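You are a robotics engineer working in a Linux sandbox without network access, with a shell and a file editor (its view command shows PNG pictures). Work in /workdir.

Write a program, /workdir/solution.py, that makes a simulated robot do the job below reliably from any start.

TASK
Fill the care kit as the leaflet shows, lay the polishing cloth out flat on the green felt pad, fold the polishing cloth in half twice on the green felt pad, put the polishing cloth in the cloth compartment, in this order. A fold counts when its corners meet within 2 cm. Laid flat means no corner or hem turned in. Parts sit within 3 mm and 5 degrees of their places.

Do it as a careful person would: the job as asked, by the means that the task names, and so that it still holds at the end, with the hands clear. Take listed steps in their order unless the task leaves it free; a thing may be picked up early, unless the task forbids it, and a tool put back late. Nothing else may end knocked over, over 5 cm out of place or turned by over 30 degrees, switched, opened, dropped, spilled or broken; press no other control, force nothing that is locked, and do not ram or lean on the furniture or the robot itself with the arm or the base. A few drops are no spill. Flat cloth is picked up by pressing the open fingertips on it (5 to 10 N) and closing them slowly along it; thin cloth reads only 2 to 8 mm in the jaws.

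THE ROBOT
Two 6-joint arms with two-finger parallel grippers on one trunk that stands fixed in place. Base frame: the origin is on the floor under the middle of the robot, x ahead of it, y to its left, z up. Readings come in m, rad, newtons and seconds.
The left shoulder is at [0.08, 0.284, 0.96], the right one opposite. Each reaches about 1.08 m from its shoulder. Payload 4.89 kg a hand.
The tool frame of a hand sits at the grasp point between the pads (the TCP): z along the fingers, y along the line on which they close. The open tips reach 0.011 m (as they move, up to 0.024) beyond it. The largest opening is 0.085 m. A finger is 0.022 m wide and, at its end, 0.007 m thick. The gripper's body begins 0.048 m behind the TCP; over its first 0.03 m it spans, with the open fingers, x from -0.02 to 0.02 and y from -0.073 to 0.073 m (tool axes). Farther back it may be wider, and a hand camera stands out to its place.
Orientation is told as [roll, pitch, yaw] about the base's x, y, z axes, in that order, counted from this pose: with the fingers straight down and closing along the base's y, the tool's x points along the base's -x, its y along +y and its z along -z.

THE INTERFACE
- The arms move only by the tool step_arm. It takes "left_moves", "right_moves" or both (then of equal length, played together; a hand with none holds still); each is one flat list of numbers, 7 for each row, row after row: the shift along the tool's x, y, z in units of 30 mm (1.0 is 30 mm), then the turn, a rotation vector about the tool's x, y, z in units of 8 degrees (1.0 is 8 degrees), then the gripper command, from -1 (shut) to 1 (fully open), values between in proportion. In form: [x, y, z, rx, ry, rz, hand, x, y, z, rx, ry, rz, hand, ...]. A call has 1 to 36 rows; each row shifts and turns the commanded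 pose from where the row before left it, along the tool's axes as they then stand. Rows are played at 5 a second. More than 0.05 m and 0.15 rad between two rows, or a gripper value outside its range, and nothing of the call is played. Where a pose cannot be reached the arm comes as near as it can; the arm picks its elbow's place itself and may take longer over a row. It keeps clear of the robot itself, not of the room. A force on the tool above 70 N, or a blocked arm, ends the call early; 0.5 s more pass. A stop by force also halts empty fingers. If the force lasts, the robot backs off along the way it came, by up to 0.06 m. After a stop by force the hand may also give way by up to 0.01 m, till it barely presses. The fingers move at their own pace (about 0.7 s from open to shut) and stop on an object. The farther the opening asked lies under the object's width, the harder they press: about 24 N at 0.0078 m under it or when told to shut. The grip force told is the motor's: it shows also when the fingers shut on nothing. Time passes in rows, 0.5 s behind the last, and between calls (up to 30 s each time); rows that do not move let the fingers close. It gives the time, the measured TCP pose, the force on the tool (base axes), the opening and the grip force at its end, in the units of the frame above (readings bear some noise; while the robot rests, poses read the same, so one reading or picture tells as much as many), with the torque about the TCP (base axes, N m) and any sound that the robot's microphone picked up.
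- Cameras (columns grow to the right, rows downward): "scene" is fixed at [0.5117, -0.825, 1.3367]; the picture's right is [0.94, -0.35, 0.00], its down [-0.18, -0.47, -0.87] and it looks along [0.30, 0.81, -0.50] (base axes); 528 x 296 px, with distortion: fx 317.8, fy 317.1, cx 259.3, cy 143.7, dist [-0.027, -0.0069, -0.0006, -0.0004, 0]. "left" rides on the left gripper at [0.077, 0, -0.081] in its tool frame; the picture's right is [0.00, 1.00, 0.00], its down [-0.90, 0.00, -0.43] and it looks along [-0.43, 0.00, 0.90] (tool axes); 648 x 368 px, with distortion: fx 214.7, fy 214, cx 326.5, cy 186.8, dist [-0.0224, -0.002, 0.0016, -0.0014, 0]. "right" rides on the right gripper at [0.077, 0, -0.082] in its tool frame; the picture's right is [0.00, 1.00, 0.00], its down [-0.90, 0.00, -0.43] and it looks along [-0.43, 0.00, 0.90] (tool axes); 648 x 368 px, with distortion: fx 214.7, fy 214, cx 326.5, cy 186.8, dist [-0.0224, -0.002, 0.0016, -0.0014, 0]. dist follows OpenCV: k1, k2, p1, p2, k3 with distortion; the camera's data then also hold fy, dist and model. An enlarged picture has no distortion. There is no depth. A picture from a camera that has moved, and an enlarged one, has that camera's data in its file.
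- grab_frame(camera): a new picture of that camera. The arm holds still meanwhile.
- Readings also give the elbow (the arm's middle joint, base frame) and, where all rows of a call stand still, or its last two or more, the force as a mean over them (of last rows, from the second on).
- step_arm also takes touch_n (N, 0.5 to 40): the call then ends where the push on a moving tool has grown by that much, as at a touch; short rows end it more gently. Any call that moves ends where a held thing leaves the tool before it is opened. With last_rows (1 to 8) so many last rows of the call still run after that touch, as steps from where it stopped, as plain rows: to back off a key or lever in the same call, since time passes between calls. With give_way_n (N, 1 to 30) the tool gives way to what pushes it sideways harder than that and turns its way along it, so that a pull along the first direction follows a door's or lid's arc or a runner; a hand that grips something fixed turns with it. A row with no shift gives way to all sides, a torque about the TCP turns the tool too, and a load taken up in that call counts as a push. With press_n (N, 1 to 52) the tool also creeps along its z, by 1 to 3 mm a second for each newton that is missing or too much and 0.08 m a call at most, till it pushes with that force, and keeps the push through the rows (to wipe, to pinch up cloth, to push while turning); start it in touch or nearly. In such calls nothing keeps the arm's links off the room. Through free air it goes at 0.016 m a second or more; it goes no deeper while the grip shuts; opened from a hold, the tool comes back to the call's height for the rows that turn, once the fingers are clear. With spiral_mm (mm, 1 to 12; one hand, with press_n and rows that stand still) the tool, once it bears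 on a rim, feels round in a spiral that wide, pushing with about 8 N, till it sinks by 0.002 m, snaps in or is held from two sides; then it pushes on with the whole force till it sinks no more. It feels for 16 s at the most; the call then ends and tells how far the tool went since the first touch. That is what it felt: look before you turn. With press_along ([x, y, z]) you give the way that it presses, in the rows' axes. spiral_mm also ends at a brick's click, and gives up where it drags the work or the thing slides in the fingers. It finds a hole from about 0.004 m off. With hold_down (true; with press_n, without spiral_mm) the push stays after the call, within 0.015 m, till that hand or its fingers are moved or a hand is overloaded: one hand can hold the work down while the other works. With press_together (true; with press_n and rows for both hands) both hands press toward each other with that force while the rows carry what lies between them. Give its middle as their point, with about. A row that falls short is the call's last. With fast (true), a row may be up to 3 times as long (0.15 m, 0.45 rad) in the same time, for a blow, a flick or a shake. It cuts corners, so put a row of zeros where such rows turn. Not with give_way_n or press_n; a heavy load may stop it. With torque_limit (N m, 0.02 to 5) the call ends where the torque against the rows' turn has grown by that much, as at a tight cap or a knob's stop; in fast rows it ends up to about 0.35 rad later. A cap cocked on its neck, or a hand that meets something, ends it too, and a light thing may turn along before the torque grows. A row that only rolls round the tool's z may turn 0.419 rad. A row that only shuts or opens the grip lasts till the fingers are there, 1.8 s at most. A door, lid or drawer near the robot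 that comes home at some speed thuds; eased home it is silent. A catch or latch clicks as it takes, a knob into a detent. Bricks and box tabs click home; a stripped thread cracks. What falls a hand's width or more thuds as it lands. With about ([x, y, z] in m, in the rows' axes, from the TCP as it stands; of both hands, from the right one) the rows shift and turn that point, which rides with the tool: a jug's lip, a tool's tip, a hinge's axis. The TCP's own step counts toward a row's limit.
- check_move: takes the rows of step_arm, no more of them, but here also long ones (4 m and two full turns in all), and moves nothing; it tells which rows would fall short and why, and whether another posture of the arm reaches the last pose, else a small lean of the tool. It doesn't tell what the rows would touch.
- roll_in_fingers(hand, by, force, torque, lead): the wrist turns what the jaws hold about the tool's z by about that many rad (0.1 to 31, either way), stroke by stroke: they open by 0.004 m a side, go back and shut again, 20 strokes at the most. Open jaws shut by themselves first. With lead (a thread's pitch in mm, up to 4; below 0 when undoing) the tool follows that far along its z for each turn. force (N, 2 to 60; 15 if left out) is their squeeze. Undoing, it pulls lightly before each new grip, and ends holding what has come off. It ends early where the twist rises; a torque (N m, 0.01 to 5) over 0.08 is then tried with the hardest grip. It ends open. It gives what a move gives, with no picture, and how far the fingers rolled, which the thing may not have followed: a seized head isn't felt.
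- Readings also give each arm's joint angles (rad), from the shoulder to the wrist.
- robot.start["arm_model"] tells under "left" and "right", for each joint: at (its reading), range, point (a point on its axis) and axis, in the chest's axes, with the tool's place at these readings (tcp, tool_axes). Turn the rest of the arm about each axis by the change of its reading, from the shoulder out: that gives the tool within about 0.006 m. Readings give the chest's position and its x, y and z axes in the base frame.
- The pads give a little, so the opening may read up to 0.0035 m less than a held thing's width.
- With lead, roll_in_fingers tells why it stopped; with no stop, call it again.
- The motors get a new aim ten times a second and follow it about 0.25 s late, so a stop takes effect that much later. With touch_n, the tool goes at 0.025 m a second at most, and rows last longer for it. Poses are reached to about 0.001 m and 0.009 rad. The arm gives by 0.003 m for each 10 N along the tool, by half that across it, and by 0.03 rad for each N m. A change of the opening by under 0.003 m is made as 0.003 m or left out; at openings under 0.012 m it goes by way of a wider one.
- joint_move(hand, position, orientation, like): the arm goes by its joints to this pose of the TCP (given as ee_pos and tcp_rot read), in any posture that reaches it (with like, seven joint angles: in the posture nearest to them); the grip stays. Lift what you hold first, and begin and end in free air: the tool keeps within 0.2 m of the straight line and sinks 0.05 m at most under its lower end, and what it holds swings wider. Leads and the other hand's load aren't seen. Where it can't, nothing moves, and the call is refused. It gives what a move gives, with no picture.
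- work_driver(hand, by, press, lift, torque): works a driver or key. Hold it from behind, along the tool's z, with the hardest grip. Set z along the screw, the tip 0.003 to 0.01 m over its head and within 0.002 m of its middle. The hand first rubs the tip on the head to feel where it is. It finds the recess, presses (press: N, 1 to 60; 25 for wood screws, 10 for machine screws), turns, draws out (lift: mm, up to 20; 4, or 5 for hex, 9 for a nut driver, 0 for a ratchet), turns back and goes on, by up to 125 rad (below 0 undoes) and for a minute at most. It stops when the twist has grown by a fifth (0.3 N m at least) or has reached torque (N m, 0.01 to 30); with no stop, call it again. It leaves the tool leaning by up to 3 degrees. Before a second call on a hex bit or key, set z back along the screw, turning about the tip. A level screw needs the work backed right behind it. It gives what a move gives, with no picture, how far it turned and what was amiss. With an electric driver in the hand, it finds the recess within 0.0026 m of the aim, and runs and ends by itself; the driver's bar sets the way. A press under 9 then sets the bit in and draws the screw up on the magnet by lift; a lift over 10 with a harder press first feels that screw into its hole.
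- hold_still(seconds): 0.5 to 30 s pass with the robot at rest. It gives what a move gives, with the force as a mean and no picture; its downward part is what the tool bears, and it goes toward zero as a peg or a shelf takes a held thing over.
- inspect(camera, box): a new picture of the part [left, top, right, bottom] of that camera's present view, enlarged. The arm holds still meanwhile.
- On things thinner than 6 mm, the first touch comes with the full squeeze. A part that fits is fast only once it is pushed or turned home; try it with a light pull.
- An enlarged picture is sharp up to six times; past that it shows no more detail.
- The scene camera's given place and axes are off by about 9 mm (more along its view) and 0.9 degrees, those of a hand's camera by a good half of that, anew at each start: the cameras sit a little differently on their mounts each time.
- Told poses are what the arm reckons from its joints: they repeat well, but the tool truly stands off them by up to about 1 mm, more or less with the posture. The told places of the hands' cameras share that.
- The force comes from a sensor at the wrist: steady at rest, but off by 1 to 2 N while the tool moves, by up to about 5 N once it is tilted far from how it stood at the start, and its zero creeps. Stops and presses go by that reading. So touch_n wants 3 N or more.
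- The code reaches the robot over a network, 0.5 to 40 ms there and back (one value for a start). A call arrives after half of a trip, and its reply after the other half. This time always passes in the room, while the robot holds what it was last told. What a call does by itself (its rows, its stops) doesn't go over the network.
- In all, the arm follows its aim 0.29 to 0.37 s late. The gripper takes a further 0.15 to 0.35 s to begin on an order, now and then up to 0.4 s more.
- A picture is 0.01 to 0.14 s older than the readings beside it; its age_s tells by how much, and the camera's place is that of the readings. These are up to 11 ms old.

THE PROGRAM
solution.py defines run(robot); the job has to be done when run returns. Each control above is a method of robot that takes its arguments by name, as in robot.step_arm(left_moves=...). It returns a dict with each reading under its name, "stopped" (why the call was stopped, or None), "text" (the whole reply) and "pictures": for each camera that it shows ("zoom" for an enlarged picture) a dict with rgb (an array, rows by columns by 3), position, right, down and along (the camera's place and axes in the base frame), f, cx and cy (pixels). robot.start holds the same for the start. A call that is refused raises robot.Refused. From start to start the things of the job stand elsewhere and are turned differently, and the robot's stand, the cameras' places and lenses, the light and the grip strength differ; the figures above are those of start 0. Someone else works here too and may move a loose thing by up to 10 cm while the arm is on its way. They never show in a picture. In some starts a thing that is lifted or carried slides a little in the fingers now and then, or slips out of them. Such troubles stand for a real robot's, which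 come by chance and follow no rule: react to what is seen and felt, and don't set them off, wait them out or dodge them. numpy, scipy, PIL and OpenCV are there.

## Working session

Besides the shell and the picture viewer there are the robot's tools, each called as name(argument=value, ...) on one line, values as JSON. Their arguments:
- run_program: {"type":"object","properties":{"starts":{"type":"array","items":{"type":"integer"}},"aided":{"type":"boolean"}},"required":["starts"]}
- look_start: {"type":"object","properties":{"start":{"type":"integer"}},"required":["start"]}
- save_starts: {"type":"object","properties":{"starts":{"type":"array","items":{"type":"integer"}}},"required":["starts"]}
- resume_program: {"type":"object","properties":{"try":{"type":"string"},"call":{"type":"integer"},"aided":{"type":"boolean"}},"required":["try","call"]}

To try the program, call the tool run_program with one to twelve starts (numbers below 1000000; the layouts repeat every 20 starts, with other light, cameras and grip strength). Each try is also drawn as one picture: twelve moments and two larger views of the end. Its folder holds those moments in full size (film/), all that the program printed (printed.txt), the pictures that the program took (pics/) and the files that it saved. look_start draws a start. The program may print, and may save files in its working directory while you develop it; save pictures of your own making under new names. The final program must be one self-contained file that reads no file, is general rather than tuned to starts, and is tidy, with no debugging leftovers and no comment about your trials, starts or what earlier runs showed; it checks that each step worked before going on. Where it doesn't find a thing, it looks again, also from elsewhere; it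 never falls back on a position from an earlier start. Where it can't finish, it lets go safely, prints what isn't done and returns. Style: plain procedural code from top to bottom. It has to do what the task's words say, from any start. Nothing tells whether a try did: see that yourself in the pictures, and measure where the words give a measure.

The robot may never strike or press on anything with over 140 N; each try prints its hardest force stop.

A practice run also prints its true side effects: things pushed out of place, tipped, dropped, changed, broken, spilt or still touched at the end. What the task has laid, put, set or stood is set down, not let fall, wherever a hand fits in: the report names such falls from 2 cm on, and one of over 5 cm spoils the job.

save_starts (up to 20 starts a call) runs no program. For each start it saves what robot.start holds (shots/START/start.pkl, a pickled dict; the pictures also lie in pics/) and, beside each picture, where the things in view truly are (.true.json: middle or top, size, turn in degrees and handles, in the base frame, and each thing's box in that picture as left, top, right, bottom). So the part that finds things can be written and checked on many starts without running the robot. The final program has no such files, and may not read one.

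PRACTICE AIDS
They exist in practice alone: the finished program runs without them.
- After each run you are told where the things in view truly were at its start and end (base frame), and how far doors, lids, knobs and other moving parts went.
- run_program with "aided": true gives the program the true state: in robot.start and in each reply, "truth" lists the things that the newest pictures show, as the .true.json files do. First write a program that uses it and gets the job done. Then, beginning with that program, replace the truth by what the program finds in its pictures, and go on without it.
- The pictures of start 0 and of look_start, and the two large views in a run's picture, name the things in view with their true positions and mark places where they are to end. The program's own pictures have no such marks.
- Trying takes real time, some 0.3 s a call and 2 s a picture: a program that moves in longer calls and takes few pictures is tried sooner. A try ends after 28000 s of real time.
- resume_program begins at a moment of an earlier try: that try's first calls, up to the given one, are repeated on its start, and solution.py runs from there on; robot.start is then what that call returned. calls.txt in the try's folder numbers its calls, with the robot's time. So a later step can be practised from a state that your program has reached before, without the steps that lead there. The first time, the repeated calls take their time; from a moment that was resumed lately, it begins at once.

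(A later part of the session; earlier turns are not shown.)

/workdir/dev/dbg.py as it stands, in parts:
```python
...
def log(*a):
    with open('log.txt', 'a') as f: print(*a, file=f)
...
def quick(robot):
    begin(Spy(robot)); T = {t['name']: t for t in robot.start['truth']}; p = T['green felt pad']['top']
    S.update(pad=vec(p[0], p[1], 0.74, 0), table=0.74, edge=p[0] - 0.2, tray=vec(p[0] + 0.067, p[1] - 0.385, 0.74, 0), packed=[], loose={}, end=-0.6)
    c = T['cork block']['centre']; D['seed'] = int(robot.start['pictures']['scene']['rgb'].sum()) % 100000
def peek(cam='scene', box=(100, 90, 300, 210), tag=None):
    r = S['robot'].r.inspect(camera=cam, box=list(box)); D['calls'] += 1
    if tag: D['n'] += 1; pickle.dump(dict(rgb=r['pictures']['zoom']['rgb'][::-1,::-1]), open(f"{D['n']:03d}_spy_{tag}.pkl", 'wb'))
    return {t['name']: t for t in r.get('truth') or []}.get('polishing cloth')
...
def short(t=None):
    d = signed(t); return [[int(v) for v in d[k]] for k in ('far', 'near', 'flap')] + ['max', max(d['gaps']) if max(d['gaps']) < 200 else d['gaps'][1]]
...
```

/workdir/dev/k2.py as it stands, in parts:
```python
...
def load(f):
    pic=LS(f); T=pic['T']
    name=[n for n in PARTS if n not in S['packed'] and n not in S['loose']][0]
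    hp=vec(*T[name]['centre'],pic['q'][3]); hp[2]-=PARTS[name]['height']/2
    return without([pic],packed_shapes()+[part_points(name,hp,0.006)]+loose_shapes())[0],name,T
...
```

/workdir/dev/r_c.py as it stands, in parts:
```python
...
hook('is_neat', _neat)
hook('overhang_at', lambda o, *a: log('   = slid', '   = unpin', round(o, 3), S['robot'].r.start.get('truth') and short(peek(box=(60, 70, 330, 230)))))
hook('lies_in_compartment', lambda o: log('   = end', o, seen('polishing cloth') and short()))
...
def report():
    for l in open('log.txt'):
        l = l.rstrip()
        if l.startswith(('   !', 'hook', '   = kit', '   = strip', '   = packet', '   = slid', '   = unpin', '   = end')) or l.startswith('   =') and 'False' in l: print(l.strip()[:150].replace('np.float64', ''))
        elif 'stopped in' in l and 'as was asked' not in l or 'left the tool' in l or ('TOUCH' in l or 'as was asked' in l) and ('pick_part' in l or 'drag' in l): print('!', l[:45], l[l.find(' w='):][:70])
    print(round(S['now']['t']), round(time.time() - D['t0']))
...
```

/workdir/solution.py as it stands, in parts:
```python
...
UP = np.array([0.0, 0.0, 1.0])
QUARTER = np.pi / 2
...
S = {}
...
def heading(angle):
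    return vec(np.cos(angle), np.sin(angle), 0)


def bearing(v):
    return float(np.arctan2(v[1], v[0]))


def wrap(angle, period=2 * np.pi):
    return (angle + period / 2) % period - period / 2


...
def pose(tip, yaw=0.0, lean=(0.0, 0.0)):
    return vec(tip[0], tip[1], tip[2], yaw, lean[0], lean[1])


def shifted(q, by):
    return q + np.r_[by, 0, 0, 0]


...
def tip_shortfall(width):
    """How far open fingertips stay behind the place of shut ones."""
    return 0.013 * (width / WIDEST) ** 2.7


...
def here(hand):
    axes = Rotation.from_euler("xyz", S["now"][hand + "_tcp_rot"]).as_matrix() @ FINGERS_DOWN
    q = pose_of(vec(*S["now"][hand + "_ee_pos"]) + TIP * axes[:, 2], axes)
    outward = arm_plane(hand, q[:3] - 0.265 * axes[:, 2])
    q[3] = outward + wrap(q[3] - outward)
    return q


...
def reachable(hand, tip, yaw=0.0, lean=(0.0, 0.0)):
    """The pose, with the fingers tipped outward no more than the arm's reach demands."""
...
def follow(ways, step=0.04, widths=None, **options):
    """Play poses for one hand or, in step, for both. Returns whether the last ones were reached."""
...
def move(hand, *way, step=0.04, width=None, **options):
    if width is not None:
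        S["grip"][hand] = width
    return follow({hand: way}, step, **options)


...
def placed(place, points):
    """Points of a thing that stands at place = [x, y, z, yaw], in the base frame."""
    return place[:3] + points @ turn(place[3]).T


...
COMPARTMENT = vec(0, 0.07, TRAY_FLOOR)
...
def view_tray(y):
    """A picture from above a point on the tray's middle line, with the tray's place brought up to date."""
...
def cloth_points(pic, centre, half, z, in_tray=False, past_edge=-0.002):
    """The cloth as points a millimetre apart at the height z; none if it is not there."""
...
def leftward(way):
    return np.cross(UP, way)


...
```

View /workdir/v/a.png

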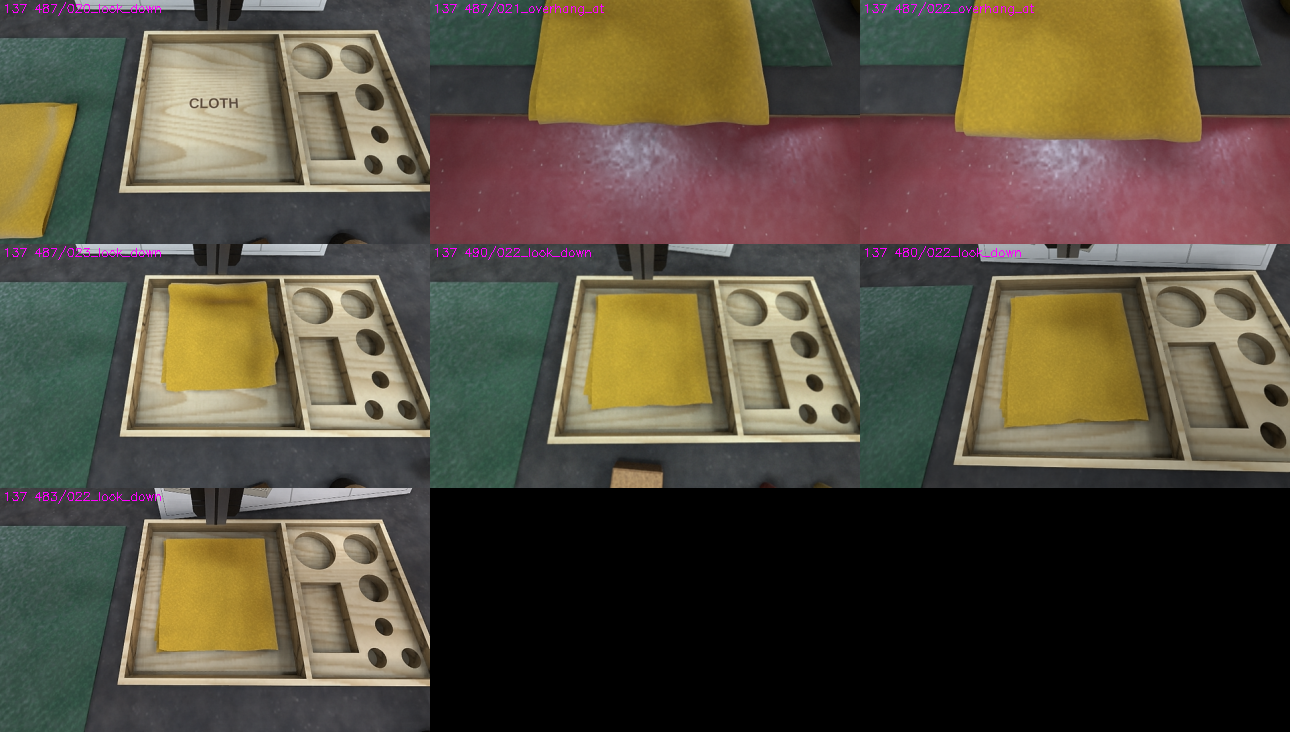

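```bash
cd /workdir && for d in runs/13[467]_start*; do echo -n "${d:5:3}:${d:14} "; grep "^   cloth" $d/log.txt | tail -1 | sed -E 's/.*\]\], ([0-9.]+),.*/\1/' | tr '\n' ' '; grep "= crease" $d/log.txt | tail -1 | awk '{printf "%s/%s ", substr($3,1,5), $4}'; grep "= end" $d/log.txt | cut -c11-; done; python3 - <<'EOF'
import pickle,glob
f=sorted(glob.glob('/workdir/runs/137_start490/0*_look_down.pkl'))[-1]
p=pickle.load(open(f,'rb')); print(p.keys()); 
t=p.get('truth'); print([x for x in (t.values() if isinstance(t,dict) else t or []) if 'cloth' in x['name']])
EOF
```

```text
134:443 0.762 0.007/0.0036 rue [[-3, 4, -4], [-8, -5, 0], [6, 2, -3], 'max', 12]
134:444 0.762 0.007/0.0032 rue [[-2, 3, -4], [-7, -5, 0], [6, 2, -2], 'max', 12]
134:445 0.763 0.007/0.0027 rue [[-3, 0, -3], [-6, -1, 0], [6, -6, -2], 'max', 11]
134:446 0.763 0.007/0.0028 rue [[-2, 4, -3], [-8, -4, 0], [7, 2, -2], 'max', 12]
134:447 0.762 0.007/0.0029 rue [[-4, 5, -4], [-11, -7, 0], [6, 1, -2], 'max', 14]
134:448 0.762 0.022/0.0036 rue [[-3, 3, -4], [-8, -7, 0], [6, -1, -3], 'max', 12]
134:449 0.762 0.022/0.0028 rue [[2, 7, -3], [-9, -9, 0], [8, 2, -2], 'max', 17]
134:450 0.762 0.007/0.0036 rue [[-2, 7, -1], [-7, -4, 0], [6, 0, -2], 'max', 11]
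134:451 0.764 0.007/0.0029 rue [[-5, 3, -9], [-10, -7, 1], [4, -3, -6], 'max', 13]
134:452 0.769 0.007/0.0032 rue [[1, 12, -4], [-8, -8, 0], [6, 2, -2], 'max', 17]
134:453 0.761 0.007/0.0032 rue [[-3, 2, -4], [-6, -1, 0], [6, 0, -3], 'max', 10]
134:454 0.762 0.006/0.0029 rue [[-3, 4, -3], [-8, -3, 0], [6, 4, -2], 'max', 12]
136:467 0.762 0.007/0.0029 rue [[-3, 4, -9], [-9, -7, 0], [7, 2, -6], 'max', 16]
136:468 0.762 0.007/0.0031 rue [[-4, 3, -3], [-9, -6, 0], [6, 2, -2], 'max', 13]
136:469 0.761 0.006/0.0036 rue [[-1, 6, -7], [-11, -4, 0], [8, 6, -4], 'max', 18]
136:470 0.762 0.006/0.0032 rue [[-3, 5, -5], [-8, -6, 0], [6, 4, -2], 'max', 14]
136:471 0.762 0.007/0.0032 rue [[-1, 3, -2], [-9, -6, 0], [10, 4, -1], 'max', 17]
136:472 0.765 0.007/0.004 rue [[-4, 2, -1], [-15, -2, 0], [6, -6, -2], 'max', 17]
136:473 0.761 0.007/0.0036 rue [[-4, 2, -2], [-8, -2, 0], [5, 1, -2], 'max', 11]
136:474 0.762 0.007/0.0033 rue [[-3, 5, -2], [-8, -4, 0], [8, 4, -2], 'max', 14]
136:475 0.762 0.006/0.0032 rue [[-2, 4, -5], [-10, -4, 0], [7, 1, -2], 'max', 13]
136:476 0.762 0.007/0.0036 rue [[-1, 5, -3], [-9, -5, 0], [7, 2, -4], 'max', 14]
136:477 0.762 0.007/0.0044 rue [[-3, 2, -3], [-7, -3, 0], [7, 4, -2], 'max', 13]
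136:478 0.762 0.007/0.0027 rue [[-1, 4, -3], [-8, -1, 1], [8, 4, -2], 'max', 14]
137:479 0.763 0.022/0.004 rue [[-3, 4, -7], [-11, -9, 0], [10, 4, -4], 'max', 19]
137:480 0.762 0.007/0.0028 rue [[-3, 4, -2], [-9, -5, 0], [12, 8, -3], 'max', 20]
137:481 0.762 0.022/0.0032 rue [[-1, 7, -3], [-14, -5, 0], [2, -4, -2], 'max', 15]
137:482 0.763 0.007/0.0028 rue [[0, 5, -2], [-12, -9, 0], [8, 6, -1], 'max', 19]
137:483 0.761 0.007/0.0031 rue [[-4, 5, -11], [-9, -7, 0], [6, 4, -6], 'max', 18]
137:484 0.762 0.006/0.0036 rue [[-2, 3, -4], [-8, -5, 0], [7, 5, -2], 'max', 14]
137:485 0.762 0.007/0.0033 rue [[-3, 2, -5], [-7, -4, 0], [7, 0, -4], 'max', 12]
137:486 0.761 0.007/0.0041 rue [[-3, 5, -12], [-8, -4, 0], [6, 6, -6], 'max', 18]
137:487 0.776 0.022/0.0039 alse [[9, 8, -1], [-45, -6, 0], [34, -6, 0], 'max', 61]
137:488 0.761 0.007/0.004 rue [[-5, 1, -4], [-10, -9, 0], [6, 2, -2], 'max', 14]
137:489 0.762 0.007/0.0036 rue [[-4, 3, -2], [-11, -7, 0], [6, 2, -1], 'max', 15]
137:490 0.761 0.007/0.0032 rue [[-4, 1, -1], [-10, -8, 0], [10, 8, -2], 'max', 21]
dict_keys(['position', 'right', 'down', 'along', 'f', 'cx', 'cy', 'age_s', 'rgb', 'hand', 'truth', 'q', 'width', 'S'])
[{'name': 'polishing cloth', 'centre': [0.867, -0.198, 0.749], 'corners': [[0.797, -0.278, 0.752], [0.944, -0.274, 0.754], [0.937, -0.126, 0.76], [0.79, -0.134, 0.749]], 'top_z': 0.761, 'own_corners': [[0.79, -0.134, 0.749], [0.794, -0.135, 0.75], [0.807, -0.122, 0.747], [0.797, -0.13, 0.747]], 'lies_open': 0.27}, {'name': 'cloth compartment', 'top': [0.862, -0.2, 0.746], 'size': [0.19, 0.19], 'yaw': -90.0}]
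```

```bash
cd /workdir && python3 - <<'EOF'
import json
L={}
for k in range(20):
    t=json.load(open(f'shots/{k}/pics/000_scene.true.json'))['things']
    L[k]=[x for x in t if x['name']=='cork block'][0]['centre'][:2]
head=open('dev/r_c.py').read()
head=head.replace("'   = strip', '   = packet', '   = slid', '   = unpin', ", "'   = unpin', '   = x', ")
head=head.replace("log('   = slid', '   = unpin',","log('   = slid',")
open('dev/r_c2.py','w').write(f'LAY = {L}\n'+head)
EOF
cat > dev/e138.py <<'EOF'
def which():
    c = [t for t in S['robot'].r.start['truth'] if t['name'] == 'cork block'][0]['centre'][:2]
    return min(LAY, key=lambda k: np.linalg.norm(np.subtract(c, LAY[k])))
def note(tag):
    t = peek(box=(200, 90, 400, 230))
    if t:
        f = placed(S['tray'], COMPARTMENT); far = sorted(t['corners'], key=lambda c: -c[0])[:2]
        log('   = x', tag, short(t), t['top_z'], [[int(round(1000 * v)) for v in (c[0] - f[0], c[2] - 0.746)] for c in sorted(far, key=lambda c: -c[1])], 'F', np.round(S['now']['right_wrist_force']).tolist())
def nose_x():
    ahead = heading(wrap(S["tray"][3], np.pi))
    pic = view_tray(COMPARTMENT[1]); floor = placed(S["tray"], COMPARTMENT)
    points = cloth_points(pic, floor, 0.16, floor[2] + 0.012, in_tray=True) - floor
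    mid = np.median(points @ leftward(ahead))
    return (points[np.abs(points @ leftward(ahead) - mid) < 0.03] @ ahead).max(), mid
def iron(kind):
    ahead = heading(wrap(S["tray"][3], np.pi)); nose, mid = nose_x(); floor = placed(S["tray"], COMPARTMENT)
    width, front, aside = (0.06, 0.011, 0.015) if kind == 'open' else (0, 0.011, 0.045)
    lean = reachable('right', floor + 0.08 * ahead + 0.06 * UP)[4:] @ ahead[:2]
    def at(x, h):
        return pose(floor + (min(nose + x, 0.09) - front) * ahead + (mid + aside) * leftward(ahead) + (h - tip_shortfall(width) + 0.011 * np.sin(lean)) * UP, bearing(ahead), lean * ahead[:2])
    move('right', at(-0.03, 0.07), at(-0.026, 0.02), width=width)
    move('right', at(-0.02, 0.009), at(0.002, 0.008), step=0.004); note(kind + '1 %.3f' % nose)
    move('right', at(0.012, 0.005), at(0.016, 0.0025), step=0.003); note(kind + '2')
    move('right', here('right'), here('right'), press_n=4)
    q = here('right'); move('right', shifted(q, min(0.008, max(0.091 - nose - 0.016, 0)) * ahead), step=0.004, press_n=4)
    move('right', shifted(here('right'), 0.07 * UP), step=0.015); note(kind + '3')
def lay_in_compartment(bite):
    v = which() % 3
    ahead = heading(wrap(S["tray"][3], np.pi))
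    floor, q = placed(S["tray"], COMPARTMENT), here("right")
    def at(x, height, pitch):
        return reachable("right", floor + x * ahead + height * UP, bearing(ahead) - QUARTER, pitch * ahead[:2])
    peel = [pose(q[:3] + (x, 0, z), -QUARTER, (pitch, 0)) for x, z, pitch in ((0, 0.04, 1.0), (0.03, 0.1, 0.7), (0.08, 0.18, 0.5))]
    move("right", *peel, at(-0.17, 0.18, 0.5), step=0.02)
    move("right", at(-0.17, 0.157 - bite, 0.5), at(-0.135, 0.145 - bite, 0.5), at(-0.08, 0.127 - bite, 0.4), step=0.014)
    if v == 0:
        move("right", at(-0.02, 0.089 - bite / 2, 0.3), at(0.029 - bite, 0.045, 0.2), at(0.057 - bite, 0.018, 0.2), step=0.014)
    else:
        move("right", at(-0.02, 0.089 - bite / 2, 0.3), at(0.018 - bite, 0.042, 0.2), at(0.034 - bite, 0.014, 0.2), at(0.059 - bite, 0.012, 0.2), step=0.012)
    note('V%d held' % v)
    q = here("right")
    if v == 2:
        follow({"right": [q, q, q]}, 0.015, [0.016] * 3); note('opened')
        move('right', shifted(q, 0.02 * ahead - 0.003 * UP), shifted(q, 0.022 * ahead + 0.01 * UP), step=0.005)
        move('right', shifted(q, 0.015 * ahead + 0.1 * UP), step=0.02)
    else:
        follow({"right": [q, q] + [shifted(q, z * UP + 0.008 * ahead) for z in (0.01, 0.1)]}, 0.015, [0.022] * 4)
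    note('laid')
    iron('shut' if v == 1 else 'open')
EOF
cat src/*.py dev/e138.py dev/dbg.py dev/r_c2.py > solution.py && python3 -m py_compile solution.py && grep -n "class Spy" -A40 dev/dbg.py | head -60
```

```text
10:class Spy:
11-    def __init__(s, robot): s.r = robot; s.start = robot.start; s.Refused = robot.Refused
12-    def __getattr__(s, name):
13-        def call(**kw):
14-            r = getattr(s.r, name)(**kw); D['calls'] += 1
15-            D['truth'].update({t['name']: t for t in r.get('truth') or []})
16-            if name in ('grab_frame', 'inspect'):
17-                pic = dict(list(r['pictures'].values())[0]); h = kw['camera']; pic.update(hand=h, truth=r.get('truth'))
18-                if h in HANDS: pic.update(q=here(h), width=opening(h))
19-                pic['S'] = {k: v for k, v in S.items() if k not in ('robot', 'now') and not callable(v)}
20-                D['n'] += 1; D['last'] = r.get('truth'); tag = f"{D['n']:03d}_{who().split('/')[-1]}"
21-                pickle.dump(pic, open(tag + '.pkl', 'wb')); log(f"#{D['calls']} PIC {tag} {h}")
22-            else:
23-                old = S['now']; S['now'] = r
24-                for h in HANDS:
25-                    if h + '_moves' in kw or kw.get('hand') == h:
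26-                        extra = [l[:160] for l in r['text'].split('\n') if not l.startswith(('chest', 'left joints', 'right joints', 'left_', 'right_', 't:', 'stopped'))]
27-                        log(f"#{D['calls']} t={r['t']:.1f} {who()} {h[0]} q={r3(here(h))} F={r[h+'_wrist_force']} w={r[h+'_width']}", (r['stopped'] or '')[:90], extra or '')
28-                S['now'] = old
29-            return r
30-        return call
31-def keep(tag): pickle.dump({k: v for k, v in S.items() if k not in ('robot', 'now') and not callable(v)}, open(f'{tag}.state', 'wb')); log('STATE', tag, D['calls'])
32-def hook(name, after):
33-    f = globals()[name]
34-    def wrapped(*a, **k):
35-        out = f(*a, **k)
36-        try: after(out, *a, **k)
37-        except Exception as e: log('hook', name, repr(e))
38-        return out
39-    globals()[name] = wrapped
40-def seen(name): return {t['name']: t for t in D.get('last') or []}.get(name)
41-hook('fit_part', lambda o, pic, n, pl: log('   fit', n, r3(o[0]), round(o[1], 2), 'err', seen(n) and r3((o[0][:2] - seen(n)['centre'][:2]) * 1000, 1), seen(n) and seen(n)['centre']))
42-hook('track_tray', lambda o, *a: log('   tray', o, r3(S['tray']), [(t['name'], t.get('centre'), t.get('yaw')) for t in D.get('last') or [] if 'tray' in t['name'] or (t['name'] in PARTS and t['name'] not in S['loose'] and t['name'] not in S['packed'])]))
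43-hook('spot_parts', lambda o, *a: log('   spot', {n: round(apart(p, D['truth'][n]['centre']) * 1000) if n in D['truth'] else r3(p) for n, p in S['loose'].items()}))
44-hook('plan_grasp', lambda o, *a: log('   plan', o and {k: round(float(v), 3) for k, v in o.items()}))
45-hook('survey', lambda o: (log('   survey', {k: r3(S[k]) for k in ('pad', 'tray', 'edge', 'table')}, {h: r3(S['mount'][h] * 1000, 1) for h in HANDS}), keep('survey')))
46-def spy(tag, at=None, size=0.5):
47-    pic = D.get('scene')
48-    if pic is None: pic = D['scene'] = dict(position=vec(0.5117,-0.825,1.3367), right=vec(.94,-.35,0), down=vec(-.18,-.47,-.87), along=vec(.3,.81,-.5))
49-    at = vec(S['pad'][0]-0.12, S['pad'][1]-0.03, 0.76) if at is None else at
50-    d = at - pic['position']; z = d @ pic['along']; u = 318*(d@pic['right'])/z+259; v = 317*(d@pic['down'])/z+144; s = 318*size/z/2
```

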